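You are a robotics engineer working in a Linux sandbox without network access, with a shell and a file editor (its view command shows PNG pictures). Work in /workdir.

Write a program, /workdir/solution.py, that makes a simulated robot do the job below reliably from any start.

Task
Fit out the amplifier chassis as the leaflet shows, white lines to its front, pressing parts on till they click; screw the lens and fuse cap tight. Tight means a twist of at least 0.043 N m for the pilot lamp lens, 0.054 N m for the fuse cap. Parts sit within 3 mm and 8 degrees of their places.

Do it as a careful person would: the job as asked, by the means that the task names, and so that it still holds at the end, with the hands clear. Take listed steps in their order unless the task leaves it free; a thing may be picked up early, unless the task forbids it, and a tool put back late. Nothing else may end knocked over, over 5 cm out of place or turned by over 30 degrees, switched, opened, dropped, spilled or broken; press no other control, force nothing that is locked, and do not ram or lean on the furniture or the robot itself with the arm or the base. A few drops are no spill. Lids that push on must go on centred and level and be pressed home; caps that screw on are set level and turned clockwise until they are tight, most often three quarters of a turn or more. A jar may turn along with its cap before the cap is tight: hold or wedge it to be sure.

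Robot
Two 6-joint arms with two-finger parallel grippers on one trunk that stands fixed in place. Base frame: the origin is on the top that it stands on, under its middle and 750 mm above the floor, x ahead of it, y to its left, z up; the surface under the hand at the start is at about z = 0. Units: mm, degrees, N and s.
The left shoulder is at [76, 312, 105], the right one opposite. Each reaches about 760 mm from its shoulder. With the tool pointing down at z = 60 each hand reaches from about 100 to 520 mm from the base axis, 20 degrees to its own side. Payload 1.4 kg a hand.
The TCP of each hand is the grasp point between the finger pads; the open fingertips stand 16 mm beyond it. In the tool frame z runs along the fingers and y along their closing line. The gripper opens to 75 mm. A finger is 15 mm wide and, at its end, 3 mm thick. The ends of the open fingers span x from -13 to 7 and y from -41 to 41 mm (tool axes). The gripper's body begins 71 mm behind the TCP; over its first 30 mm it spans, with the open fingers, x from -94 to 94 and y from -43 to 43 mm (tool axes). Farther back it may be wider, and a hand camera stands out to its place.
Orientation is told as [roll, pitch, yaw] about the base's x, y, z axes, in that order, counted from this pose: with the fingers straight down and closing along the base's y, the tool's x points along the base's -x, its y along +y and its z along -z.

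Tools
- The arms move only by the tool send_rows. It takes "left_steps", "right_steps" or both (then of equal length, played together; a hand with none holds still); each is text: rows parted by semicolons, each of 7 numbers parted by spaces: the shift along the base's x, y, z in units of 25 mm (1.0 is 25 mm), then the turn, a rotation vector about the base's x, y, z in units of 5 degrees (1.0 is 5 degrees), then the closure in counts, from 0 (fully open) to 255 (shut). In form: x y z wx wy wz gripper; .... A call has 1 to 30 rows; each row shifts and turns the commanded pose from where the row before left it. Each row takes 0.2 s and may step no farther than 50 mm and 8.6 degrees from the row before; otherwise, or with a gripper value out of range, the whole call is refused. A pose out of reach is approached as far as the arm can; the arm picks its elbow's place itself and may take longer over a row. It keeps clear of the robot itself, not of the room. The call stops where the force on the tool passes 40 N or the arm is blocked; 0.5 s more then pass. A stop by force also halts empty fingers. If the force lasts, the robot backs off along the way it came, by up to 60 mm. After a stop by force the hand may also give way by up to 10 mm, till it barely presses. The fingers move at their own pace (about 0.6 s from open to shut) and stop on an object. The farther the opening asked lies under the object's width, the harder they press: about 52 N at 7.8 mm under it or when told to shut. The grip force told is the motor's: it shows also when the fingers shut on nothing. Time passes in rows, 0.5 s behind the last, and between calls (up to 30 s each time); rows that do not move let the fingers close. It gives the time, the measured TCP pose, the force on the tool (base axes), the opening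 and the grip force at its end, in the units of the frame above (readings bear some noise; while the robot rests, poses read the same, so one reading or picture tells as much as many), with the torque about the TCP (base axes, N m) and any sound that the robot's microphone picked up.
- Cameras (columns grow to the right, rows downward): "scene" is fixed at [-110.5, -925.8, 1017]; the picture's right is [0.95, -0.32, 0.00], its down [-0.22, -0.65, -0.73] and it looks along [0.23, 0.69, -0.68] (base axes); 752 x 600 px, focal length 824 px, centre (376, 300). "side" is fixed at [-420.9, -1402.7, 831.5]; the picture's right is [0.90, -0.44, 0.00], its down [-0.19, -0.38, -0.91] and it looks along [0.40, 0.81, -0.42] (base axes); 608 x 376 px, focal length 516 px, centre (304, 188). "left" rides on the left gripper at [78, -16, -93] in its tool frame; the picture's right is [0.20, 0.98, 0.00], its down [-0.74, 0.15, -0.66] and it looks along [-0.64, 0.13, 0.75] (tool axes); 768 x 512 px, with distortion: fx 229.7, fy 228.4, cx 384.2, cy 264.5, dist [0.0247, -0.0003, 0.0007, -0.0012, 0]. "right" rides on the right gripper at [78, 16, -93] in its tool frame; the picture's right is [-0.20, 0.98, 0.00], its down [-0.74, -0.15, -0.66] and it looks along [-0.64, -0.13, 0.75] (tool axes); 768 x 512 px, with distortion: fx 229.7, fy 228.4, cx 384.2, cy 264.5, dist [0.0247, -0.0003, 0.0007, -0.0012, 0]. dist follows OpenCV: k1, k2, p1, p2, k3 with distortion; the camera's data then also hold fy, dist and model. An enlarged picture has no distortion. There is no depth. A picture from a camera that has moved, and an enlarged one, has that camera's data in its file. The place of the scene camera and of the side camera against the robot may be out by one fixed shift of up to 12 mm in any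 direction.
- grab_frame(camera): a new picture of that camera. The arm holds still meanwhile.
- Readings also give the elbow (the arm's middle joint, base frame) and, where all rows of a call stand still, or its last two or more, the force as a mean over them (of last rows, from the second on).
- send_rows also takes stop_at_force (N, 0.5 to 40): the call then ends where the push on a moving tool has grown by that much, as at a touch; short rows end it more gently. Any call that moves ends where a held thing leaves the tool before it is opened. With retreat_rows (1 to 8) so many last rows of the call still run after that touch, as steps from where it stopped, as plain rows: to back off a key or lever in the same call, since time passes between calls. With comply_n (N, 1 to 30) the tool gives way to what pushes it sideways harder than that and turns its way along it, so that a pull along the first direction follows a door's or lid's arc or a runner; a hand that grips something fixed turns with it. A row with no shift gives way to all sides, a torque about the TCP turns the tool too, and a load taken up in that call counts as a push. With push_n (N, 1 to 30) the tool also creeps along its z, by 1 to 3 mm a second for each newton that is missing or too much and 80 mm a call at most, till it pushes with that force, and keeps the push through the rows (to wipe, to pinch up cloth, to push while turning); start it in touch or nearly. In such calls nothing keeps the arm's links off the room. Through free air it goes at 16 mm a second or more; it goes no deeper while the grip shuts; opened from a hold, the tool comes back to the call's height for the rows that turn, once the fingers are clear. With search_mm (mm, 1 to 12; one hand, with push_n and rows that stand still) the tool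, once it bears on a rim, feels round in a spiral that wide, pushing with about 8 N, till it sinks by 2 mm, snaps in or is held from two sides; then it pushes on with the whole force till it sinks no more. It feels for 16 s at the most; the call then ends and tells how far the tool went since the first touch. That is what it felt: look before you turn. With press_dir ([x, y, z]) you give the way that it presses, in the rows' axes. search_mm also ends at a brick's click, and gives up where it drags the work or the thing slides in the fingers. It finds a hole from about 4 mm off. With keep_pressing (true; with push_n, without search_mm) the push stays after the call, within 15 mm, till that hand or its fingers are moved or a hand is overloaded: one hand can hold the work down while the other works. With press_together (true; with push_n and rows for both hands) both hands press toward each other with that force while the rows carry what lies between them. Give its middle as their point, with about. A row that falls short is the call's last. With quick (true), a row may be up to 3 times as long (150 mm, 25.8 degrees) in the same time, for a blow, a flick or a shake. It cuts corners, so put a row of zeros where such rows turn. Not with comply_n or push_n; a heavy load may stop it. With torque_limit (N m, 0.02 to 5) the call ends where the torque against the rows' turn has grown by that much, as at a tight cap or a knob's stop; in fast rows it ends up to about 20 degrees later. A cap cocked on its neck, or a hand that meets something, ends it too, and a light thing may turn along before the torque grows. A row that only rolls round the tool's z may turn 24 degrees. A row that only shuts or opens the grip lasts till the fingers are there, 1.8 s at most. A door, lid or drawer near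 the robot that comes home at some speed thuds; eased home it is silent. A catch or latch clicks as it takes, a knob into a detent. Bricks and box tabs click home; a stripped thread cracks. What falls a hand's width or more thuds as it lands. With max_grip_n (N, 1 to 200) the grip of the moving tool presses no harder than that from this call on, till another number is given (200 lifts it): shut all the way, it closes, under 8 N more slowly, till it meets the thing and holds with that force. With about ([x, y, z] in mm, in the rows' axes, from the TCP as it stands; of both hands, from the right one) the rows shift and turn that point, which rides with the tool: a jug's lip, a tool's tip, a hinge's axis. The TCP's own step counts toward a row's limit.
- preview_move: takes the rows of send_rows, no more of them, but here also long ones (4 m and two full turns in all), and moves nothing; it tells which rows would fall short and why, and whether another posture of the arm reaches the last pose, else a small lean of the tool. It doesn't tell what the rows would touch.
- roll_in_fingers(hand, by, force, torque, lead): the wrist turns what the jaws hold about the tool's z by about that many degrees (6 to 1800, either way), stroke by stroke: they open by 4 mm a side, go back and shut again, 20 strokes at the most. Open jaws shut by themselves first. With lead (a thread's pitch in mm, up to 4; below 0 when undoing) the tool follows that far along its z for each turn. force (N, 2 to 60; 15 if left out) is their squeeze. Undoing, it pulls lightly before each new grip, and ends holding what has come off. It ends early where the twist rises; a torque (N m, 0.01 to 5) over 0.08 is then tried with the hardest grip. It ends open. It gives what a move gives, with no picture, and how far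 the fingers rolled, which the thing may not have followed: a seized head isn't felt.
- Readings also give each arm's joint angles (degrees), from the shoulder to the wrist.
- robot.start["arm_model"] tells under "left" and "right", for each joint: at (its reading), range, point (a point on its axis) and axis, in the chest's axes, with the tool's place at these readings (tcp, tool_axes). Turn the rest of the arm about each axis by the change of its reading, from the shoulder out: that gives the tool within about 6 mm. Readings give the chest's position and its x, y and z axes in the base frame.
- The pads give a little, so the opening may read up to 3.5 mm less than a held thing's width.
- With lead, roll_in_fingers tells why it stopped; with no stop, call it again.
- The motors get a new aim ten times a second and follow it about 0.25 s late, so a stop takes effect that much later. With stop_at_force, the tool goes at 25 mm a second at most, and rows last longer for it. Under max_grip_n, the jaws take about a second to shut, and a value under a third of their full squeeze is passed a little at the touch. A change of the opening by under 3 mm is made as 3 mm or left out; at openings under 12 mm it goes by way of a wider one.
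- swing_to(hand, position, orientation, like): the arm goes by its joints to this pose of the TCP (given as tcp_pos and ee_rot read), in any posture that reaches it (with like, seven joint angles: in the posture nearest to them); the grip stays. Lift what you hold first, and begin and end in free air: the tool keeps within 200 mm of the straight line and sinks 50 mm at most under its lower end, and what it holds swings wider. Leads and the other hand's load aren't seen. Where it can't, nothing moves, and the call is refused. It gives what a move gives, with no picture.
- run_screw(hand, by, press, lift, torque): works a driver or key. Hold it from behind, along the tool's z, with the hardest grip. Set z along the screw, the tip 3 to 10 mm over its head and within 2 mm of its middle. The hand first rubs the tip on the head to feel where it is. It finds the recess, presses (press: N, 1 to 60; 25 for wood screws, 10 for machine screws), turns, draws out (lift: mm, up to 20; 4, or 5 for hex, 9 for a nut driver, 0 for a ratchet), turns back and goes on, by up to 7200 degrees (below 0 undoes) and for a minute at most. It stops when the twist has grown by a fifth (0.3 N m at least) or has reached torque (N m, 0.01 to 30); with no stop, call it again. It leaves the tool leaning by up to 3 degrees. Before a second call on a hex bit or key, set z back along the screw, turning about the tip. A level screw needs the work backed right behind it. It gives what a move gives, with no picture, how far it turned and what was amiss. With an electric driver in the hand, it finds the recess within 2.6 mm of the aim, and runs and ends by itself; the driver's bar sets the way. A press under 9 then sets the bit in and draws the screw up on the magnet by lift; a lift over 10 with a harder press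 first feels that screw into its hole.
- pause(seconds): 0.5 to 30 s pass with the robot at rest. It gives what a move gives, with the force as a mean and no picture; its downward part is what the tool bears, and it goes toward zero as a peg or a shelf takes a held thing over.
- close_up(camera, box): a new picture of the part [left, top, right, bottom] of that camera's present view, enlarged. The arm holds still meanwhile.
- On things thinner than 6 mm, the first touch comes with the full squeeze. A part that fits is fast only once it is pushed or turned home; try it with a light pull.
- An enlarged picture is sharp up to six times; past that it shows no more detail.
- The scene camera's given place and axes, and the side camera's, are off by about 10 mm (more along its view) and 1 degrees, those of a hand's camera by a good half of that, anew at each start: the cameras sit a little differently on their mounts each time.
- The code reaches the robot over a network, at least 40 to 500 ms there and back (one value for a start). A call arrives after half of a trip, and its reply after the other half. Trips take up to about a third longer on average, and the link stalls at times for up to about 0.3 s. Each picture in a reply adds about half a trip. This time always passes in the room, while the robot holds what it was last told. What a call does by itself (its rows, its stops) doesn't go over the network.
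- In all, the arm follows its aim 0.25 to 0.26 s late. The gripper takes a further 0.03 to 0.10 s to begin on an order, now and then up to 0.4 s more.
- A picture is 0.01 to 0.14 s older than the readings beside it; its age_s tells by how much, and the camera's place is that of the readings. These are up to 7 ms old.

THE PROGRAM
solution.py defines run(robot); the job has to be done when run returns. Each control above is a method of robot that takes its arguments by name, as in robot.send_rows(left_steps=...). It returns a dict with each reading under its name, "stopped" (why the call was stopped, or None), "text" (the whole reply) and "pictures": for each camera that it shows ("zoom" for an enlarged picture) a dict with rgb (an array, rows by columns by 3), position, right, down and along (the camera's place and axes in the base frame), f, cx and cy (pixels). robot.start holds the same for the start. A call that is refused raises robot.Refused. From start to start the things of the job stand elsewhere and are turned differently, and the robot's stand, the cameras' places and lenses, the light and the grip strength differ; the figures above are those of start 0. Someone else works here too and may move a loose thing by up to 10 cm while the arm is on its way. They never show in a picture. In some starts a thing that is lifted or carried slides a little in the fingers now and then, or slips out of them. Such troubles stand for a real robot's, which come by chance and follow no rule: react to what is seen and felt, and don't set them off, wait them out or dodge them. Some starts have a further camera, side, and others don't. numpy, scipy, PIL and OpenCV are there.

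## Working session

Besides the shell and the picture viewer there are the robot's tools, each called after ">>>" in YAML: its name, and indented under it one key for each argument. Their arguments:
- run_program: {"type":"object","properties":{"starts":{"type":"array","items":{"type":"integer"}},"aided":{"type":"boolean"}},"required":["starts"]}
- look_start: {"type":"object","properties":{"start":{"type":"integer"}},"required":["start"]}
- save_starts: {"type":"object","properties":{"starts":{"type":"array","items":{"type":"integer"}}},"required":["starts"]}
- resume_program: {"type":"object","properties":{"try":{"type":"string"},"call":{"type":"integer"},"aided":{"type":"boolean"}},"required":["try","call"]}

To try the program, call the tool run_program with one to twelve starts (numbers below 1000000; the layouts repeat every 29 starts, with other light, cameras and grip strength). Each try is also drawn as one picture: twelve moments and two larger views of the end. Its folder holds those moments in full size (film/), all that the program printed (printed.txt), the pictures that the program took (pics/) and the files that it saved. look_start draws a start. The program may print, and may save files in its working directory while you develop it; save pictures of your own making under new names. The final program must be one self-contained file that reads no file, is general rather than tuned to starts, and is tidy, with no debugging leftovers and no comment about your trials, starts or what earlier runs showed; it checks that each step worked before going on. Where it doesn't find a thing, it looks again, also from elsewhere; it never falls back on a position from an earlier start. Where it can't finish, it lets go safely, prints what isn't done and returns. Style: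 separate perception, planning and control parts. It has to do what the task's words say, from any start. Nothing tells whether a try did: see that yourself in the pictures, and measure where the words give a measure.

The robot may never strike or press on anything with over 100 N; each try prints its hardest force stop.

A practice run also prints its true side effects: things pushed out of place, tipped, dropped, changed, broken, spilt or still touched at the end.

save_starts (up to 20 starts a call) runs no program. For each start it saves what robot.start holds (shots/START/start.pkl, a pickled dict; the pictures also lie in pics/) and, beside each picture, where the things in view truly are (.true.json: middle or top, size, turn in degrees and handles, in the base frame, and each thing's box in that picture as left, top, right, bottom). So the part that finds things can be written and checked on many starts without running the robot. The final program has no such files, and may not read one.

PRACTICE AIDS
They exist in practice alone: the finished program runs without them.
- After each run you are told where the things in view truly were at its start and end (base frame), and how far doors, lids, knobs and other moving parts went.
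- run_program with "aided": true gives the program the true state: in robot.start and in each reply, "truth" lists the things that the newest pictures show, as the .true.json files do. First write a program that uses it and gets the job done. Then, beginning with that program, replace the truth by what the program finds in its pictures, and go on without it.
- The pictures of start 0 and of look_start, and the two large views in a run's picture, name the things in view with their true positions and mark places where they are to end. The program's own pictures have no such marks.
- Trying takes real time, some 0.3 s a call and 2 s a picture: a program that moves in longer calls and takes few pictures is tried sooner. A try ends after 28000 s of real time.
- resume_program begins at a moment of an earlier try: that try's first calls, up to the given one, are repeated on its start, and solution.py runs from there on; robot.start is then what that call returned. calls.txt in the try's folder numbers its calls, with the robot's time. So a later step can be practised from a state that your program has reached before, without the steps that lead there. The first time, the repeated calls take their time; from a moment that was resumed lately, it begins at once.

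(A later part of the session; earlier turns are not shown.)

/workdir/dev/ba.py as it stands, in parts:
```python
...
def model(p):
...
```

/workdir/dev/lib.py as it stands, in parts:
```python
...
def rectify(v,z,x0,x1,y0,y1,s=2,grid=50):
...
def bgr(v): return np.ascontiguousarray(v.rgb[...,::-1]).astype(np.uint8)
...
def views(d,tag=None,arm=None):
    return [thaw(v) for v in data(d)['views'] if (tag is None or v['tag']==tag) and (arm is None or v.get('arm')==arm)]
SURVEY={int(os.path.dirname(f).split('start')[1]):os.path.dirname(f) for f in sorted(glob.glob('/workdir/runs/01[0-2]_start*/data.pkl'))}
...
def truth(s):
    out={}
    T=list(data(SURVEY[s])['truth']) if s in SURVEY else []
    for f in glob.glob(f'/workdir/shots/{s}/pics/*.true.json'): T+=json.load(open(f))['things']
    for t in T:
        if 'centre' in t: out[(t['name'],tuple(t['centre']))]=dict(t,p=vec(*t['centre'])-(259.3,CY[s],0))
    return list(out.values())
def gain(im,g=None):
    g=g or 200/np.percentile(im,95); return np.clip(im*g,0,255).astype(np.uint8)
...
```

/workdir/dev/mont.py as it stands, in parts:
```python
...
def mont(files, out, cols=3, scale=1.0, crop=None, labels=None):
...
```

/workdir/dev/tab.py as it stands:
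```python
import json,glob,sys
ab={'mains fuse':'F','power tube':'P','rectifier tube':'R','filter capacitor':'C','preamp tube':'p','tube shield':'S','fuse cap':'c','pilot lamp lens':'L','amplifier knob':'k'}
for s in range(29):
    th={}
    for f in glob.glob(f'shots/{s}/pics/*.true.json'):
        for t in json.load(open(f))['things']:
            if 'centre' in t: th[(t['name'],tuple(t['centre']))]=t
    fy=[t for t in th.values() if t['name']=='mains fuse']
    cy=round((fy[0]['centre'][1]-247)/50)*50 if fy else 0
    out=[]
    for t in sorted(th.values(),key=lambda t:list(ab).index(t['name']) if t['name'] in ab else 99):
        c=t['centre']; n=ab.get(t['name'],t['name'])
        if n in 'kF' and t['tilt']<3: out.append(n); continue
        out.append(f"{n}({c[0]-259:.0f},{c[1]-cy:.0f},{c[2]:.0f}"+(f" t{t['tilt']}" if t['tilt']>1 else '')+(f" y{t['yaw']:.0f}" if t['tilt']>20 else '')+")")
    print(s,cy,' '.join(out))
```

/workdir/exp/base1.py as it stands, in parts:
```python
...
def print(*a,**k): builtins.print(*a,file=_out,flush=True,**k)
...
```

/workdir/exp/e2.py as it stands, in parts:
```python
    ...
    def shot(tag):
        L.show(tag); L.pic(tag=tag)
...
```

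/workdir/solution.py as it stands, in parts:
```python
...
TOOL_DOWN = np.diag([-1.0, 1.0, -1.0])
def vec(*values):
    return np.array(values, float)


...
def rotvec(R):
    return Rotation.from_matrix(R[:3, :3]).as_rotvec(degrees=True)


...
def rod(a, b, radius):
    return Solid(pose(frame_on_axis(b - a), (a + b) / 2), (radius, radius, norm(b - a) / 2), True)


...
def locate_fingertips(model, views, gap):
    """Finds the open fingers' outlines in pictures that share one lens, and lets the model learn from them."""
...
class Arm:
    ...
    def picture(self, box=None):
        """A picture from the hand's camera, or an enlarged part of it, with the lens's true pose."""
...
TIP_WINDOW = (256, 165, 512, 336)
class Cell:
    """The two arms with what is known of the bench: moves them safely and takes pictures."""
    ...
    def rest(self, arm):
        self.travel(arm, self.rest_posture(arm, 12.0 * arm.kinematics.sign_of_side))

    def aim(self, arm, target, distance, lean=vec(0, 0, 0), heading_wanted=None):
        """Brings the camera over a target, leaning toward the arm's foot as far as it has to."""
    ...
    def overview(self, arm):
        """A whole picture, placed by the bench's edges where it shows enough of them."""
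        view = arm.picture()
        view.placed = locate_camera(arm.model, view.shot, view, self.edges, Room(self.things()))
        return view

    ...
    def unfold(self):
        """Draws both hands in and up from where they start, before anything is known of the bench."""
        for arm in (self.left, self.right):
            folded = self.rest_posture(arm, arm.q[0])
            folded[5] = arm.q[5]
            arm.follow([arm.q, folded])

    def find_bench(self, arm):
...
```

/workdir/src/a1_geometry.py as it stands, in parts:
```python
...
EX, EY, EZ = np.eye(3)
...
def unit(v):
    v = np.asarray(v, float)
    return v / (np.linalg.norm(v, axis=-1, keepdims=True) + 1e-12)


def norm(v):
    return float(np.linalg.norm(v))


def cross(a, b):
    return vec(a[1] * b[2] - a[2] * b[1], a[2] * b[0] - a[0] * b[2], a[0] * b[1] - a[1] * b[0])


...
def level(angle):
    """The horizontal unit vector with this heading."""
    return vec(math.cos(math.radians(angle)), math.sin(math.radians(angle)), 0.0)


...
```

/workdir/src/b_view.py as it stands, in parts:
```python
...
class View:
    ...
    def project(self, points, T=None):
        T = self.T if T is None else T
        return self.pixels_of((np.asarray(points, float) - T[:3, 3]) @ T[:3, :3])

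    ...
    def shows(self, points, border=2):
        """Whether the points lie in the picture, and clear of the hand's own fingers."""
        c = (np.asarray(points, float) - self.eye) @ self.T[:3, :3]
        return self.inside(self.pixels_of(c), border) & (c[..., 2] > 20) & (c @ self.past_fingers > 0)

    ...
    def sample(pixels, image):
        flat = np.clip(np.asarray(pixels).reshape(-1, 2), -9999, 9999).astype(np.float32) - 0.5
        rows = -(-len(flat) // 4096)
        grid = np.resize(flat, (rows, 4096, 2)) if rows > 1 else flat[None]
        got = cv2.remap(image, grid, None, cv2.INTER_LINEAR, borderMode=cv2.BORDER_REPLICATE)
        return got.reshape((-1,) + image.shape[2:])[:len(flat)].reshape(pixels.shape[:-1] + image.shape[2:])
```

View /workdir/start0/pics/000_scene.png

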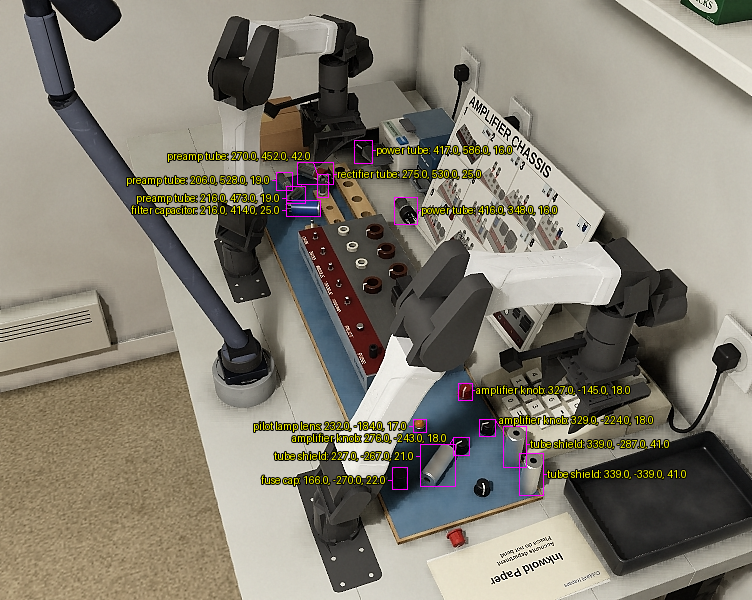

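```bash
cd /workdir && python dev/tab.py; ls v; cat shots/0/pics/000_scene.true.json | head -c 1800
```

```text
0 100 F P(157,248,16 t93 y-5) P(158,486,16 t93 y-165) R(16,430,25 t92 y125) C(-43,314,25 t90 y41) p(11,352,42) p(-53,428,19 t90 y-173) p(-43,373,19 t90 y-31) S(-32,-367,21 t90 y-52) S(80,-387,41) S(80,-439,41) c(-93,-370,22) L(-27,-284,17) k k k
1 200 F P(36,309,49 t6) P(72,251,51) R(29,390,53) C(18,528,16 t90 y-87) p(-38,423,19 t90 y156) p(-63,353,19 t90 y-146) p(96,495,10 t90 y80) S(75,-351,21 t90 y-172) S(21,-343,21 t90 y-95) S(-91,-379,21 t90 y-9) c(-48,-268,22) L(80,-284,17) k k k
2 100 F P(72,367,51) P(37,242,49 t6) R(-31,301,24 t92 y-39) C(72,309,46) p(-30,448,19 t90 y-21) p(12,438,19 t90 y-115) p(-51,396,19 t90 y61) S(80,-335,41) S(-28,-380,21 t90 y-165) S(-53,-286,21 t90 y169) c(-66,-234,22) L(80,-284,17) k k k
3 200 F(-43,246,25 t8) P(129,478,16 t93 y38) P(72,251,51) R(-48,351,25 t92 y125) C(-39,414,25 t90 y141) p(23,401,19 t90 y-131) p(40,445,19 t90 y168) p(-34,296,19 t90 y86) S(-40,-356,21 t90 y-75) S(80,-387,41) S(92,-460,21 t90 y-169) c(-75,-227,22) L(62,-241,17) k k k
4 0 P(17,634,24 t93 y122) P(72,451,51) R(-49,726,16 t92 y-83) C(72,509,46) p(-29,588,19 t90 y-89) p(-50,539,19 t90 y18) p(74,679,10 t90 y114) S(80,-135,41) S(46,-186,21 t90 y151) S(-44,-110,21 t90 y-35) c(89,-235,22) L(53,-29,17) k k k k
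5 0 P(24,622,24 t93 y-143) P(37,441,49 t6) R(161,685,15 t92 y-165) C(169,552,16 t90 y178) p(-18,595,19 t90 y-19) p(-56,527,19 t90 y-116) p(-38,646,19 t90 y118) S(80,-135,41) S(68,-195,21 t90 y-6) S(-107,-195,21 t90 y-59) c(-121,93,22) L(66,-29,17) k k k k
6 200 F P(154,453,15 t93 y18) P(72,251,51) R(-7,423,25 t92 y-41) C(-34,337,25 t90 y-17) p(11,352,42) p(11,302,42) p(11,252,42) S(31,-392,21 t90 y89) S(80,-387,41) S(25,-441,21 t90 y-12) c(-123,-186,22) L(53,-225,17) k k k
7 50 F P(-68,344,24 t93 y96) P(72,251,51) R(72,425,56) C(-13,438,25 t90 y-36) p(-51,373,19 t90 y-90) p(-47,284,19 t90 y-145) p(11,252,42) S(80,-335,41) S(80,-387,41) S(-52,-346,21 t90 y17) c(-90,-292,22) L(80,-284,17) k k k
8 100 F P(-9,391,24 t93 y72) P(72,251,51) R(70,515,16 t92 y114) C(72,309,46) p(-5,433,19 t90 y-63) p(-58,335,19 t90 y-175) p(-28,301,19 t90 y156) S(-31,-377,21 t90 y66) S(80,-387,41) S(80,-439,41) c(-51,-306,22) L(-32,-226,17) k k k
9 0 P(-36,648,25 t93 y-31) P(34,450,49 t6) R(39,670,22 t103 y67) C(13,604,25 t90 y-131) p(-49,587,19 t90 y49) p(122,419,10 t90 y-39) p(-44,491,19 t90 y-18) S(80,-135,41) S(80,-187,41) S(39,-250,21 t90 y-156) c(-104,-28,22) L(80,-84,17) k k k k
10 100 F P(25,513,16 t93 y-121) P(121,380,16 t93 y13) R(-57,355,24 t92 y63) C(-30,299,25 t90 y-32) p(28,407,19 t90 y178) p(-23,412,19 t90 y-70) p(11,252,42) S(-27,-359,21 t90 y-171) S(80,-387,41) S(80,-439,41) L(80,-284,17) k k k k
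11 150 F P(72,367,51) P(72,251,51) R(22,435,25 t92 y175) C(72,309,46) p(-26,371,19 t90 y164) p(-28,427,19 t90 y152) p(-49,281,19 t90 y-73) S(80,-335,41) S(80,-387,41) S(-77,-461,22 t108 y-3) c(-42,-237,22) L(70,-229,17) k k k
12 200 F P(72,367,51) P(72,251,51) R(72,425,56) C(72,309,46) p(-33,345,19 t90 y-34) p(-21,299,19 t90 y-171) p(-36,442,19 t90 y-95) S(80,-335,41) S(80,-387,41) S(-40,-468,20 t100 y-8) c(-49,-422,22) k k k k
13 0 P(-52,532,25 t93 y146) P(-28,722,16 t93 y-93) R(14,623,25 t92 y57) C(-43,582,25 t90 y-131) p(-44,487,19 t90 y-79) p(11,502,42) p(27,415,19 t90 y-85) S(80,-135,41) S(80,-187,41) S(80,-239,41) c(-66,-223,22) L(80,-84,17) k k k k
14 150 F P(72,367,51) P(72,251,51) R(72,425,56) C(-1,405,27 t94 y36) p(-50,407,19 t90 y-41) p(-23,275,19 t90 y-162) p(-58,320,19 t90 y-179) S(80,-335,41) S(-27,-426,21 t90 y-116) S(-78,-324,21 t90 y-112) c(-116,-133,22) L(80,-284,17) k k k
15 50 F P(72,367,51) P(-33,427,25 t93 y-164) R(-29,313,24 t92 y-35) C(-58,376,25 t90 y127) p(37,314,19 t90 y-179) p(23,417,19 t90 y-122) p(11,252,42) S(24,-341,21 t90 y-156) S(72,-414,21 t90 y-99) S(-74,-339,21 t90 y-133) c(-105,-249,22) L(80,-284,17) k k k
16 100 F P(10,508,16 t93 y-111) P(72,251,51) R(-52,354,25 t92 y-88) C(72,309,46) p(11,352,42) p(87,519,10 t90 y-87) p(5,407,19 t90 y83) S(80,-335,41) S(18,-341,21 t90 y-86) S(-44,-331,21 t90 y127) L(80,-284,17) k k k k
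17 100 F P(-12,527,15 t93 y-78) P(111,248,15 t93 y13) R(72,425,56) C(72,309,46) p(11,352,42) p(-31,307,19 t90 y-24) p(-10,389,19 t90 y70) S(80,-335,41) S(80,-387,41) S(-98,-237,21 t90 y-93) c(-25,-452,22) L(80,-284,17) k k k
18 150 F P(72,367,51) P(-5,424,25 t93 y3) R(72,425,56) C(72,309,46) p(-52,285,19 t90 y-42) p(-39,366,19 t90 y17) p(50,247,37 t44 y137) S(80,-335,41) S(80,-387,41) S(107,-457,18 t100 y111) c(-71,-281,22) L(4,-238,17) k k k
19 0 P(-50,491,25 t93 y-27) P(72,451,51) R(-55,586,25 t92 y-71) C(64,714,16 t90 y90) p(1,584,19 t90 y87) p(34,614,19 t90 y-157) p(11,452,42) S(80,-135,41) S(-33,-199,21 t90 y-33) S(66,-276,12 t90 y90) c(-112,81,22) L(69,-72,17) k k k k
20 200 F P(138,482,16 t93 y0) P(72,251,51) R(-55,289,25 t92 y46) C(72,309,46) p(16,436,19 t90 y84) p(11,302,42) p(-23,387,19 t90 y-44) S(80,-335,41) S(-37,-415,21 t90 y52) S(-86,-450,21 t90 y70) c(-46,-262,22) L(50,-261,17) k k k
21 200 F P(72,367,51) P(72,251,51) R(72,425,56) C(72,309,46) p(-33,401,19 t90 y-36) p(11,302,42) p(-38,354,19 t90 y-14) S(-34,-379,21 t90 y127) S(60,-421,21 t90 y84) S(-57,-449,21 t90 y126) c(-92,-307,22) L(80,-284,17) k k k
22 200 F(-43,246,25 t8) P(120,401,15 t93 y8) P(72,251,51) R(-47,324,25 t92 y58) C(72,309,46) p(-6,437,19 t90 y-57) p(-28,388,19 t90 y92) p(-28,273,23 t101 y81) S(-33,-403,21 t90 y149) S(80,-387,41) S(-66,-451,21 t90 y-162) c(-102,-250,22) L(-25,-282,17) k k k
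23 150 F P(165,441,15 t93 y-155) P(-40,349,25 t93 y-134) R(32,425,25 t92 y84) C(72,309,46) p(-47,299,19 t90 y-85) p(-30,404,19 t90 y-107) p(67,253,37 t20) S(-35,-395,21 t90 y163) S(80,-387,41) S(86,-458,21 t90 y124) c(-67,-344,22) L(80,-284,17) k k k
24 100 F P(72,367,51) P(72,251,51) R(72,425,56) C(-38,349,25 t90 y-16) p(-53,403,19 t90 y159) p(-52,277,19 t90 y-45) p(3,424,19 t90 y-101) S(70,-327,21 t90 y151) S(80,-387,41) S(-45,-328,21 t90 y-132) c(-103,-306,22) L(80,-284,17) k k k
25 100 F P(31,409,24 t93 y-163) P(155,480,16 t93 y179) R(-34,432,24 t92 y-30) C(37,294,45 t6) p(-35,347,19 t90 y93) p(-37,305,19 t90 y-26) p(11,252,42) S(80,-335,41) S(72,-406,21 t90 y-27) S(25,-444,21 t90 y81) c(-73,-281,22) L(3,-238,17) k k k
26 100 F P(-20,382,24 t93 y-56) P(72,251,51) R(129,494,15 t92 y45) C(72,309,46) p(17,434,19 t90 y175) p(41,393,19 t90 y2) p(-48,309,19 t90 y56) S(80,-335,41) S(80,-387,41) S(-52,-277,21 t90 y-63) c(-69,-341,22) L(80,-284,17) k k k
27 50 F P(12,398,25 t93 y-93) P(72,251,51) R(142,378,15 t92 y79) C(-59,385,25 t90 y126) p(-48,303,19 t90 y-103) p(11,302,42) p(11,252,42) S(80,-335,41) S(-29,-358,21 t90 y124) S(-68,-435,21 t90 y71) c(-73,-297,22) L(80,-284,17) k k k
28 150 F P(71,424,51) P(72,251,51) R(-41,356,25 t92 y171) C(72,309,46) p(-49,281,19 t90 y-77) p(14,407,19 t90 y141) p(11,252,42) S(80,-335,41) S(80,-387,41) S(31,-496,15 t90 y111) c(-70,-307,22) L(80,-284,17) k k k
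m1.png
m2.png
voxl.pkl
voxl.png
voxr.pkl
voxr.png
{"time_s": 0.0, "things": [{"name": "mains fuse", "centre": [217.0, 347.0, 25.0], "size": [6.0, 6.0, 32.0], "yaw": -90.0, "tilt": 0, "foot_top_z": [9.0, 41.0]}, {"name": "power tube", "centre": [416.0, 348.0, 16.0], "size": [32.0, 32.0, 77.0], "yaw": -5.0, "tilt": 93, "foot_top_z": [-9.0, 40.0], "box": [394, 197, 417, 224]}, {"name": "power tube", "centre": [417.0, 586.0, 16.0], "size": [32.0, 32.0, 77.0], "yaw": -165.0, "tilt": 93, "foot_top_z": [-9.0, 40.0], "box": [354, 140, 372, 163]}, {"name": "rectifier tube", "centre": [275.0, 530.0, 25.0], "size": [32.0, 32.0, 87.0], "yaw": 125.0, "tilt": 92, "foot_top_z": [7.0, 42.0], "box": [297, 162, 333, 184]}, {"name": "filter capacitor", "centre": [216.0, 414.0, 25.0], "size": [32.0, 32.0, 68.0], "yaw": 41.0, "tilt": 90, "foot_top_z": [9.0, 41.0], "box": [286, 200, 320, 216]}, {"name": "preamp tube", "centre": [270.0, 452.0, 42.0], "size": [20.0, 20.0, 56.0], "yaw": -90.0, "tilt": 0, "foot_top_z": [14.0, 70.0], "box": [317, 174, 328, 197]}, {"name": "preamp tube", "centre": [206.0, 528.0, 19.0], "size": [20.0, 20.0, 56.0], "yaw": -173.0, "tilt": 90, "foot_top_z": [9.0, 29.0], "box": [276, 172, 292, 190]}, {"name": "preamp tube", "centre": [216.0, 473.0, 19.0], "size": [20.0, 20.0, 56.0], "yaw": -31.0, "tilt": 90, "foot_top_z": [9.0, 29.0], "box": [286, 186, 305, 203]}, {"name": "tube shield", "centre": [227.0, -267.0, 21.0], "size": [26.0, 25.0, 63.0], "yaw": -52.0, "tilt": 90, "foot_top_z": [9.0, 34.0], "box": [420, 444, 455, 486]}, {"name": "tube shield", "centre": [339.0, -287.0, 41.0], "size": [26.0, 25.0, 63.0], "yaw": -90.0, "tilt": 0, "foot_top_z": [9.0, 72.0], "box": [503, 426, 526, 467]}, {"name": "tube shield", "centre": [339.0, -339.0, 41.0], "size": [26.0, 25.0,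 63.0], "yaw": -90.0, "tilt": 0, "foot_top_z": [9.
```

```bash
cd /workdir && cat > dev/t15.py <<'E'
exec(open('/workdir/dev/lib.py').read())
s=int(sys.argv[1]); tag=sys.argv[2]; arm=sys.argv[3]; idx=[int(i) for i in sys.argv[4].split(',')]
V=views(SURVEY[s],tag,arm)
ims=[gain(bgr(V[i])) for i in idx]
cv2.imwrite('v/m1.png',np.vstack([np.hstack(ims[i:i+2]) for i in range(0,len(ims),2)]))
E
python dev/t15.py 0 zoom left 0,4,5,8; cat dev/mont.py; python - <<'E'
import pickle
d=pickle.load(open('/workdir/shots/0/start.pkl','rb'))
print(d.keys()); print(d['text'][:3000] if 'text' in d else '')
print(d['arm_model']['left'])
E
```

```text
import sys, cv2, numpy as np
def mont(files, out, cols=3, scale=1.0, crop=None, labels=None):
    ims=[]
    for i,f in enumerate(files):
        im=cv2.imread(f) if isinstance(f,str) else f
        if crop: im=im[crop[1]:crop[3],crop[0]:crop[2]]
        im=cv2.resize(im,None,fx=scale,fy=scale,interpolation=cv2.INTER_CUBIC if scale>1 else cv2.INTER_AREA)
        lab = labels[i] if labels else (f[-30:] if isinstance(f,str) else str(i))
        cv2.putText(im,lab,(4,14),cv2.FONT_HERSHEY_SIMPLEX,0.45,(0,255,255),1)
        ims.append(im)
    h=max(i.shape[0] for i in ims); w=max(i.shape[1] for i in ims)
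    rows=(len(ims)+cols-1)//cols
    M=np.zeros((rows*h,cols*w,3),np.uint8)
    for k,im in enumerate(ims):
        M[(k//cols)*h:(k//cols)*h+im.shape[0],(k%cols)*w:(k%cols)*w+im.shape[1]]=im
    cv2.imwrite(out,M)
if __name__=='__main__':
    mont(sys.argv[4:],sys.argv[1],int(sys.argv[2]),float(sys.argv[3]))
dict_keys(['stopped', 'text', 't', 'left_tcp_pos', 'left_ee_rot', 'left_force', 'left_moment', 'left_finger_gap', 'left_gripper_force', 'left_joint angles', 'left_elbow', 'right_tcp_pos', 'right_ee_rot', 'right_force', 'right_moment', 'right_finger_gap', 'right_gripper_force', 'right_joint angles', 'right_elbow', 'chest position', 'chest axes', 'pictures', 'arm_model'])
t: 0.0
left_tcp_pos: [256.8, 482.3, 119.2]
left_ee_rot: [0.6, -0.4, 0.0]
left_force: [-0.6, 0.1, 0.3]
left_moment: [0.04, 0.03, 0.0]
left_finger_gap: 75.1
left_gripper_force: 0.1
left_joint angles: [-37.0, 5.8, 0.0, 99.7, 73.7, 90.2, -37.0]
left_elbow: [97.1, 328.1, 368.0]
right_tcp_pos: [395.9, -297.1, 122.1]
right_ee_rot: [0.2, 2.1, 0.0]
right_force: [0.2, 0.2, -0.3]
right_moment: [0.01, -0.01, -0.01]
right_finger_gap: 75.1
right_gripper_force: 0.1
right_joint angles: [0.4, 26.3, 0.0, 73.1, 82.6, 89.8, 0.4]
right_elbow: [196.9, -299.0, 342.1]
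chest position: [0.1, 0.1, 105.1]
chest axes: [[1.0, 0.0, 0.0], [0.0, 1.0, 0.0], [0.0, 0.0, 1.0]]
{'at': [-36.98, 5.84, 0.0, 99.73, 73.7, 90.22, -36.95], 'range': [[-148.0, 173.0], [-88.0, 118.0], [0.0, 0.0], [2.0, 175.0], [-88.0, 88.0], [2.0, 178.0], [-118.0, 118.0]], 'point': [[60.0, 300.0, -40.9], [76.0, 312.0, 0.0], [76.0, 312.0, 0.0], [97.5, 328.2, 262.7], [298.9, 479.9, 254.7], [331.1, 504.2, 181.2], [299.9, 480.8, 145.4]], 'axis': [[0.0, 0.0, -1.0], [-0.6016, 0.7988, 0.0], [0.0, 0.0, 0.0], [-0.6016, 0.7988, 0.0], [-0.6016, 0.7988, 0.0], [0.7987, 0.6016, 0.0126], [-0.0077, -0.0107, 0.9999]], 'slides': [False, False, False, False, False, False, False], 'tcp': [256.9, 482.2, 14.0], 'tool_axes': [[-1.0, -0.0005, -0.0077], [-0.0006, 0.9999, 0.0107], [0.0077, 0.0107, -0.9999]]}
```

View /workdir/v/m1.png

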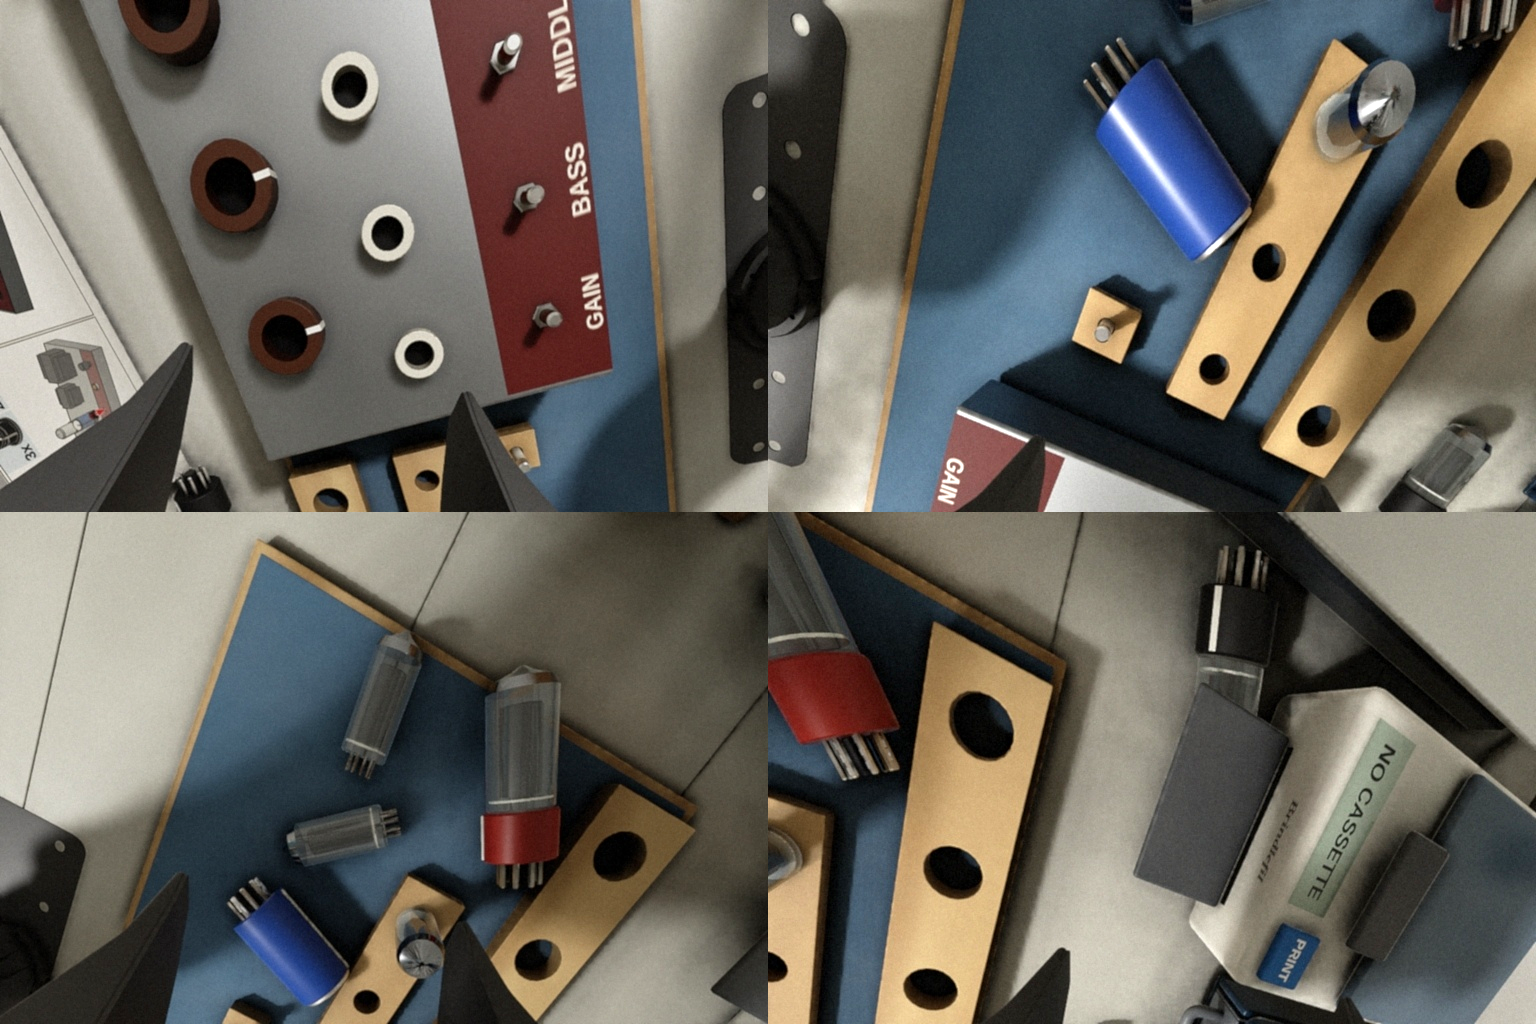

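```bash
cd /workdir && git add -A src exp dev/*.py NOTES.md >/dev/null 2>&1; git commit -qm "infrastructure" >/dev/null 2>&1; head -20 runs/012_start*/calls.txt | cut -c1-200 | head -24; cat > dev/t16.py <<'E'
exec(open('/workdir/dev/lib.py').read())
# orthographic-like cut-outs through the axis plane of lying parts
def cut(v,c,axis,L,s=5,W=22):
    side=unit(cross(axis,v.eye-c))
    u=np.arange(-L/2-6,L/2+6,1/s); w=np.arange(-W,W,1/s)
    P=c+u[None,:,None]*axis+w[:,None,None]*side
    im=v.sample(v.project(P),v.rgb)[...,::-1].copy(); im=gain(im,200/np.percentile(v.rgb,97))
    for k in range(0,int(L)+1,10): im[:6,int((k+6)*s)]=(0,255,255)
    for k in range(-20,21,5): im[int((k+W)*s),:6]=(0,255,255)
    return im
ims=[];lab=[]
for name,ls in (('power tube',(9,10,18)),('rectifier tube',(0,2,11)),('filter capacitor',(0,7,9)),('preamp tube',(0,1,2)),('tube shield',(0,1,2))):
  for s in ls:
    t=[t for t in truth(s) if t['name']==name and t['tilt']>80 and t['p'][2]>17][0]
    V=views(SURVEY[s],'zoom'); c=t['p']; 
    best=None
    for sg in (0,):
        a=level(t['yaw']+sg)*math.sin(math.radians(t['tilt']))+EZ*math.cos(math.radians(t['tilt']))
    V=[v for v in V if v.shows(np.array([c+a*45,c-a*45]),5).all()]
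    v=min(V,key=lambda v:abs(unit(v.eye-c)@a)+norm(v.eye-c)/1000)
    ims.append(cut(v,c,a,t['size'][2])); lab.append(f"{s} {t['size']} {t['yaw']} {unit(v.eye-c)@a:.2f}")
mont(ims,'v/m1.png',3,1,labels=lab)
E
python dev/t16.py
```

```text
==> runs/012_start0/calls.txt <==
1 1.8 s send_rows
2 4.0 s send_rows
3 6.0 s send_rows
4 6.1 s grab_frame
5 11.2 s send_rows
6 11.3 s grab_frame
7 11.7 s close_up
8 11.8 s close_up
9 13.9 s send_rows
10 14.1 s grab_frame
11 14.4 s close_up
12 14.5 s close_up
13 20.0 s send_rows
14 20.1 s grab_frame
15 20.4 s close_up
16 20.6 s close_up
17 22.3 s send_rows
18 22.4 s grab_frame
19 22.7 s close_up
20 22.8 s close_up

==> runs/012_start11/calls.txt <==
1 1.6 s send_rowsTraceback (most recent call last):
  File "/workdir/dev/t16.py", line 14, in <module>
    t=[t for t in truth(s) if t['name']==name and t['tilt']>80 and t['p'][2]>17][0]
      ~~~~~~~~~~~~~~~~~~~~~~~~~~~~~~~~~~~~~~~~~~~~~~~~~~~~~~~~~~~~~~~~~~~~~~~~~~^^^
IndexError: list index out of range
```

View /workdir/v/m1.png

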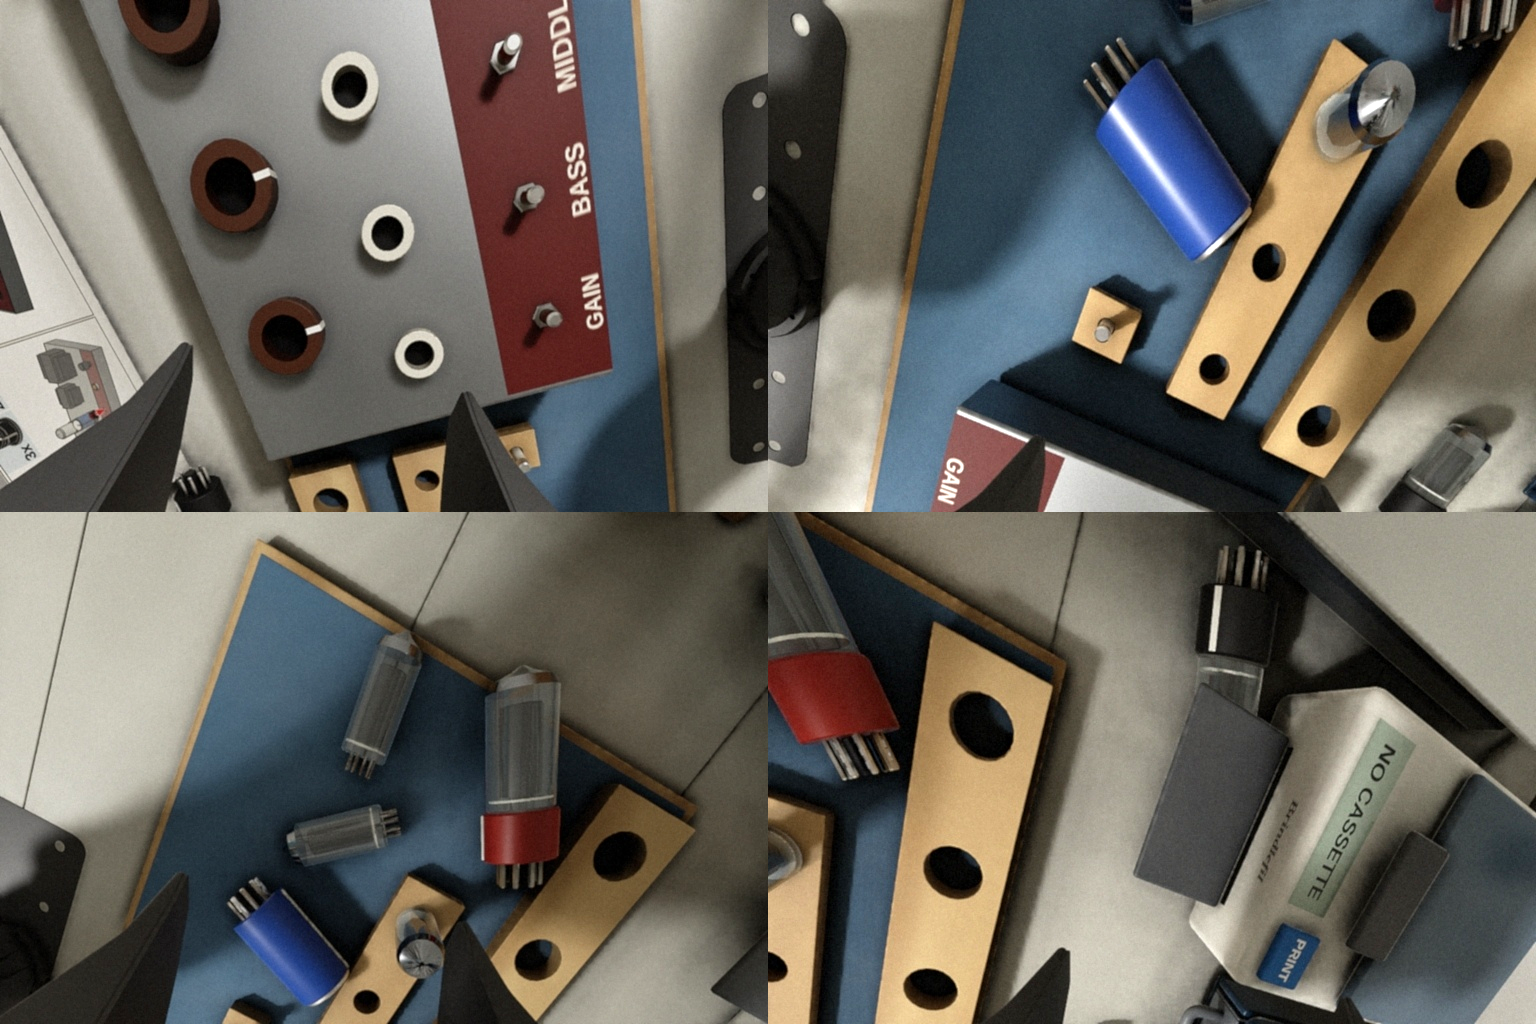

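```bash
cd /workdir && cat > dev/t17.py <<'E'
exec(open('/workdir/dev/lib.py').read())
ims=[];lab=[]
for s in (0,2,7):
  V=views(SURVEY[s],'zoom')
  for t in truth(s):
    if t['tilt']<80: continue
    c=t['p']; W=[v for v in V if v.shows(c[None],60).all()]
    if not W: continue
    v=max(W,key=lambda v:unit(v.eye-c)[2])
    im=gain(rectify(v,c[2],c[0]-50,c[0]+50,c[1]-50,c[1]+50,2,0)); d=level(t['yaw'])*40
    cv2.arrowedLine(im,(100,100),(int(100-2*d[1]),int(100-2*d[0])),(0,255,0),1)
    ims.append(im); lab.append(f"{s} {t['name'][:6]} {t['yaw']}")
mont(ims,'v/m1.png',7,1,labels=lab)
E
python dev/t17.py
```

```text
(no output)
```

View /workdir/v/m1.png

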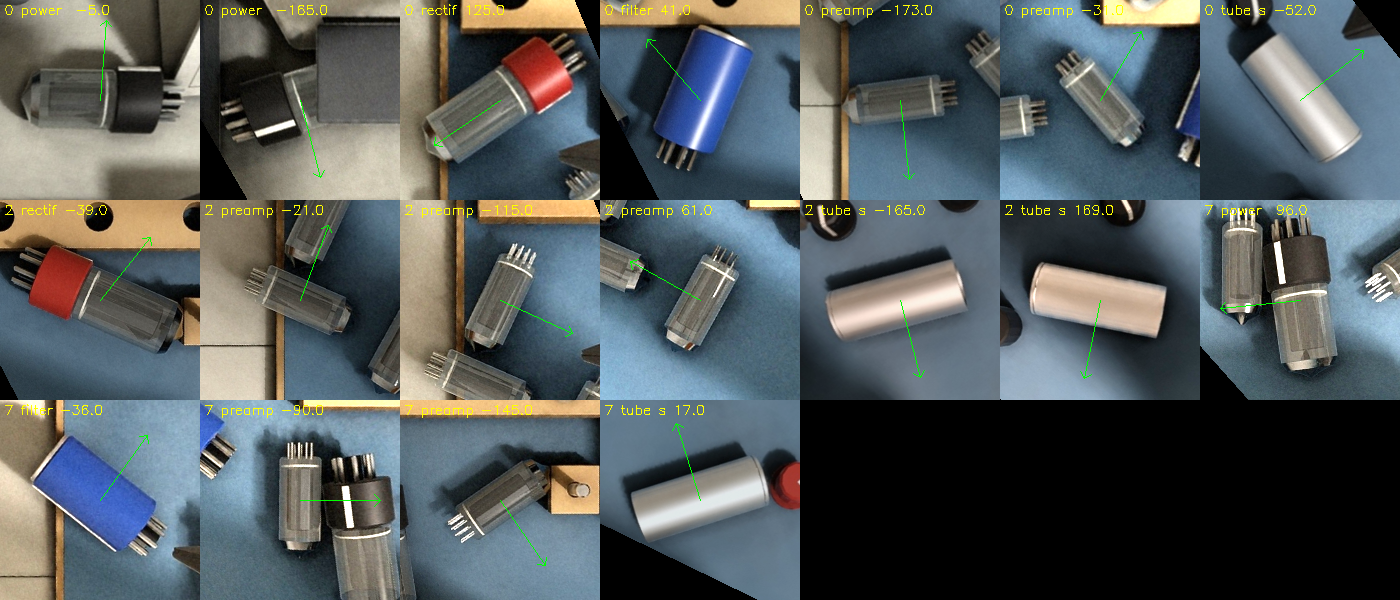

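```bash
cd /workdir && cat > dev/t16.py <<'E'
exec(open('/workdir/dev/lib.py').read())
def cut(v,c,axis,L,s=6,W=20):
    side=unit(cross(axis,v.eye-c))
    u=np.arange(-L/2-4,L/2+4,1/s); w=np.arange(-W,W,1/s)
    P=c+u[None,:,None]*axis+w[:,None,None]*side
    im=v.sample(v.project(P),v.rgb)[...,::-1].copy(); im=gain(im,220/np.percentile(im,97))
    for k in range(0,int(L)+1,5): im[-8 if k%10 else -16:,int((k+4)*s)]=(0,255,255)
    for k in range(-15,16,5): im[int((k+W)*s),:8]=(0,255,255)
    return im
ims=[];lab=[]
for s,c,h in ((0,(157,248),90),(7,(-68,344),-174),(0,(16,430),124),(2,(-31,301),-113),(0,(-43,314),-22),(7,(-13,438),53),(0,(-53,428),96),(7,(-51,373),180),(2,(12,438),155),(0,(-32,-367),-142),(2,(-53,-286),79),(7,(-52,-346),-73)):
    t=min(truth(s),key=lambda t:norm(t['p'][:2]-c)); c=t['p']
    a=level(h)*math.sin(math.radians(t['tilt']))+EZ*math.cos(math.radians(t['tilt']))
    V=[v for v in views(SURVEY[s],'zoom') if v.shows(np.array([c+a*45,c-a*45]),5).all()]
    v=min(V,key=lambda v:abs(unit(v.eye-c)@a)+norm(v.eye-c)/1000-unit(v.eye-c)[2]*0.5)
    ims.append(cut(v,c,a,t['size'][2])); lab.append(f"{s} {t['size']} {unit(v.eye-c)@a:.2f}")
mont(ims,'v/m1.png',3,1,labels=lab)
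E
python dev/t16.py
```

```text
(no output)
```

View /workdir/v/m1.png

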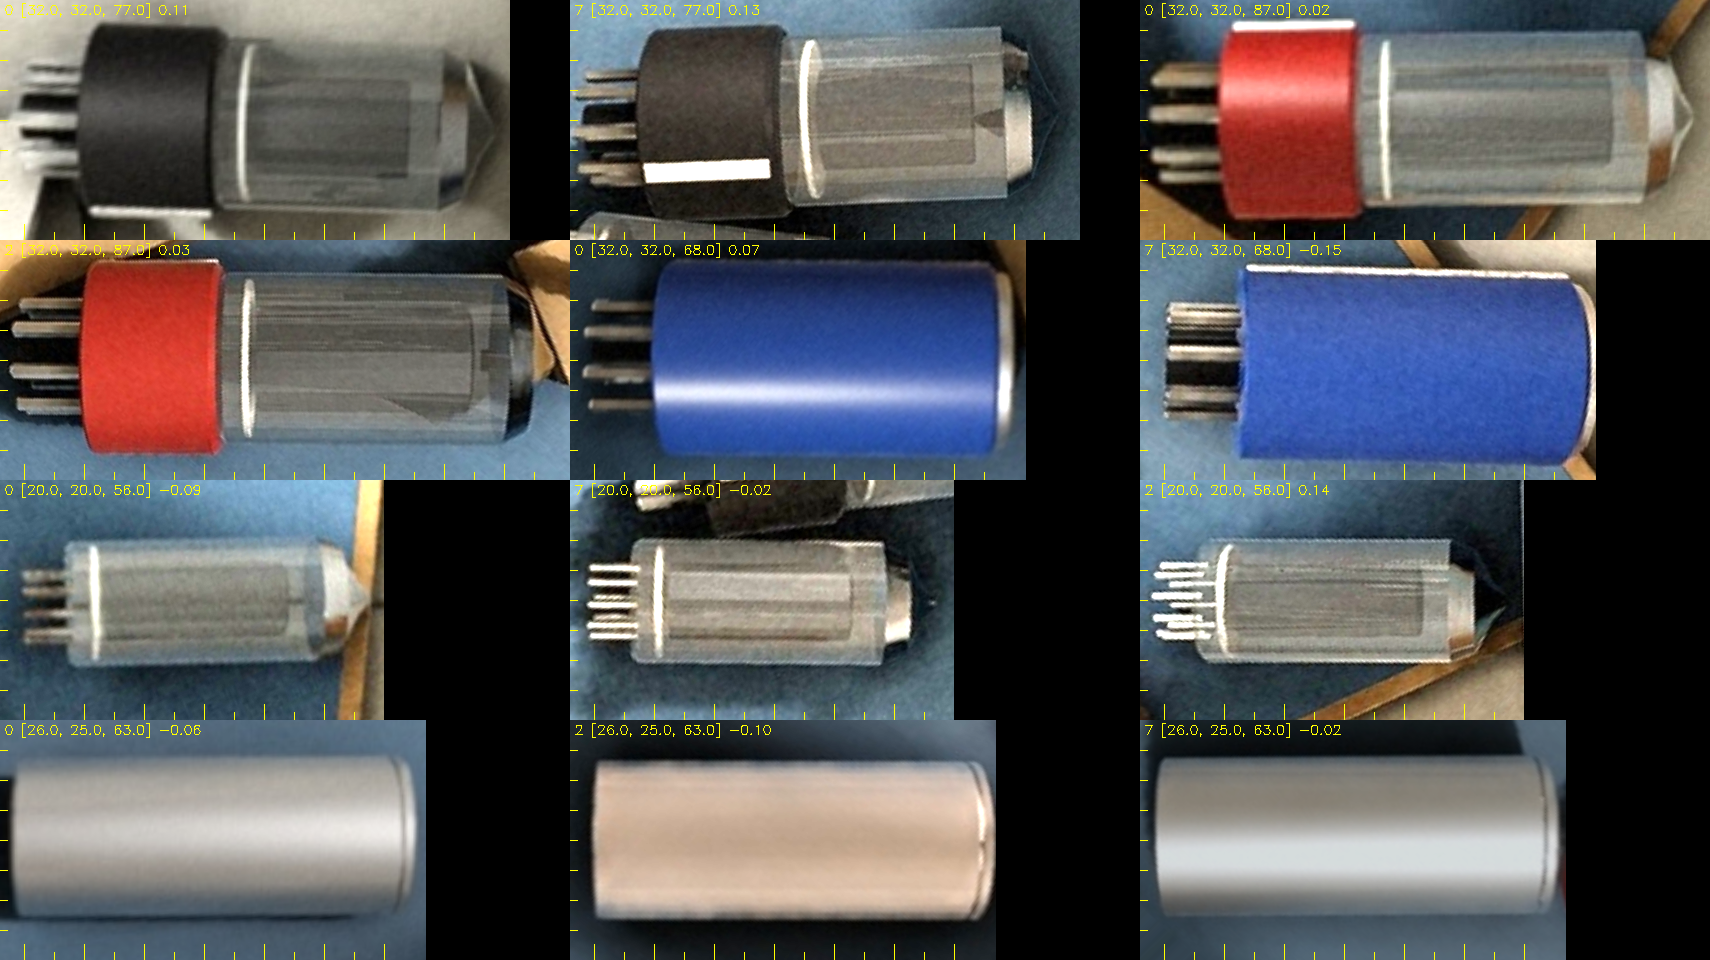

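```bash
cd /workdir && cat > src/a3_parts.py <<'E'


# ======================================================================================
# The parts. Each is round about its own z, which starts at its foot; its x points to its
# white line, if it has one.
# ======================================================================================


class Kind:
    """bands: from the foot up, where each stretch ends, its radius and what it is made of."""

    def __init__(self, name, bands):
        self.name = name
        self.bands = [(low[0], *band) for low, band in zip([(0.0,)] + bands, bands)]
        self.length = bands[-1][0]
        self.radius = max(band[1] for band in bands)


POWER = Kind("power tube", [(12, 9.5, "pins"), (32.5, 16, "black"), (69, 14.2, "glass"), (73.5, 11.5, "mirror"), (77, 4, "clear")])
RECTIFIER = Kind("rectifier", [(12, 9.5, "pins"), (32.5, 16, "red"), (79, 14.2, "glass"), (83.5, 11.5, "mirror"), (87, 4, "clear")])
CAPACITOR = Kind("capacitor", [(12, 9.5, "pins"), (66, 16.2, "blue"), (68, 15, "metal")])
PREAMP = Kind("preamp tube", [(7.5, 6, "pins"), (49, 10.1, "glass"), (53, 7.5, "mirror"), (56, 3, "clear")])
SHIELD = Kind("shield", [(63, 12.8, "metal")])
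FUSE = Kind("fuse", [(32, 3.1, "metal")])
LENS = Kind("pilot lamp lens", [(15, 9, "amber")])
CAP = Kind("fuse cap", [(25, 10.5, "black")])
BLACK_KNOB = Kind("black knob", [(18, 11.5, "black")])
RED_KNOB = Kind("red knob", [(18, 11.5, "red")])


class Part:
    def __init__(self, kind, T):
        self.kind, self.T = kind, T

    @property
    def axis(self):
        return self.T[:3, 2]

    def at(self, height):
        return self.T[:3, 3] + height * self.axis

    @property
    def middle(self):
        return self.at(self.kind.length / 2)

    def solids(self):
        return [rod(self.at(low), self.at(high), radius) for low, high, radius, _ in self.kind.bands]

    def balls(self):
        """Balls (x, y, z, radius) that roughly fill the part."""
        balls = []
        for low, high, radius, _ in self.kind.bands:
            r = min(radius, max(4.0, (high - low) / 2))
            rim = [(radius - r) * self.T[:3, :3] @ level(a) for a in range(0, 360, 60 if r < radius else 360)]
            for z in np.linspace(min(low + 0.7 * r, (low + high) / 2), max(high - 0.7 * r, (low + high) / 2), math.ceil((high - low) / (1.2 * r))):
                balls += [(*(self.at(z) + out), r) for out in rim]
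        return np.array(balls)
E
cat > exp/base2.py <<'E'

import resource, pickle, time, builtins, traceback, os
np.set_printoptions(precision=1,suppress=True,linewidth=190)
cv2.setNumThreads(1)
_out=open('log.txt','w')
def print(*a,**k): builtins.print(*a,file=_out,flush=True,**k)
KEPT=[]
def keep(view,tag='',**more):
    d={k:v for k,v in view.__dict__.items() if k not in('rgb','smooth') and not k.startswith('_')}
    d.update(more,tag=tag,shot=dict(view.shot.__dict__),jpg=cv2.imencode('.jpg',view.rgb[...,::-1].astype(np.uint8),[cv2.IMWRITE_JPEG_QUALITY,96])[1]); KEPT.append(d)
    return view
def dump(**more):
    pickle.dump(dict(more,views=KEPT),open('data.pkl','wb'))
def usage(): r=resource.getrusage(0); return f'cpu {r.ru_utime+r.ru_stime:.0f} mem {r.ru_maxrss//1024}'
class Spy:
    def __init__(s,robot,calls=0): s.robot=robot; s.calls=calls; s.start=robot.start; s.Refused=robot.Refused; s.truth={}; s.note(robot.start); s.talk=False
    def note(s,r):
        if r.get('truth'): s.last=r['truth']
        for t in r.get('truth',[]): s.truth[(t['name'],tuple(t['centre']))]=t
    def __getattr__(s,n):
        f=getattr(s.robot,n)
        def g(**k):
            s.calls+=1; r=f(**k); s.note(r)
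            if s.talk and n not in('grab_frame','close_up'):
                print('   >',s.calls,n,{a:b for a,b in k.items() if 'steps' not in a},' | '.join(l for l in r['text'].split('\n') if not l.startswith(('left_','right_','chest','t:','truth'))  )[:500])
            return r
        return g
class _P(pickle.Pickler):
    def persistent_id(s,o):
        if isinstance(o,Spy): return 'robot'
        if isinstance(o,Kind): return 'kind:'+o.name
        if isinstance(o,type) and globals().get(o.__name__) is o and o.__module__==Spy.__module__: return o.__name__
class _U(pickle.Unpickler):
    def persistent_load(s,n):
        if n.startswith('kind:'): return next(k for k in globals().values() if isinstance(k,Kind) and k.name==n[5:])
        return s.spy if n=='robot' else globals()[n]
def checkpoint(cell,name):
    print('checkpoint',name,cell.robot.calls); _P(open(f'ck_{name}.pkl','wb')).dump((cell.robot.calls,cell))
def restore(robot,path):
    u=_U(open(path,'rb')); u.spy=Spy(robot); u.spy.calls,cell=u.load(); return cell
def state(arm,tag=''):
    T=arm.tool; r=arm.reply
    print(f"{tag:14s} t{r['t']:.0f} p",T[:3,3],'rv',rotvec(T[:3,:3]@TOOL_DOWN.T),'F',arm.force,'M',np.array2string(vec(*r[arm.name+'_moment']),precision=2),'gap',arm.gap,'g',r[arm.name+'_gripper_force'],r['stopped'] or '')
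def calibrate(cell,arm):
    plan={'left':[((0,120,59),215,(0,0,0),None),((-20,280,20),245,(0,0,0),70),((0,60,59),215,(0,0.3,0),-100),((-30,180,59),200,(0.2,0,0),-80),((-40,290,15),235,(0,0,0),None),((50,290,15),235,(0,0,0),None)],
          'right':[((-20,-170,59),215,(0,0,0),None),((-30,-150,59),215,(0,-0.2,0),130),((-30,-190,40),215,(0,0,0),-20),((-80,-220,10),245,(0,0,0),None),((-60,-310,15),235,(0,0,0),None),((50,-370,15),235,(0,0,0),None)]}[arm.name]
    cell.find_bench(arm); tips=[]
    for p,d,lean,h in plan:
        try: cell.aim(arm,vec(*p),d,vec(*lean),h)
        except Setback as e: print(e); continue
        v=cell.overview(arm); tips.append(arm.picture(TIP_WINDOW))
    print('tips',locate_fingertips(arm.model,tips,arm.gap),arm.model.x)
E
cat > exp/e5.py <<'E'
def run(robot):
    cell=Cell(Spy(robot)); cell.unfold()
    for arm in (cell.right,cell.left):
        calibrate(cell,arm); cell.rest(arm)
    checkpoint(cell,'cal'); builtins.print('calls',cell.robot.calls,usage())
E
cat src/*.py exp/base2.py exp/e5.py > solution.py; python -c "import ast;ast.parse(open('solution.py').read())"
```

```text
(no output)
```

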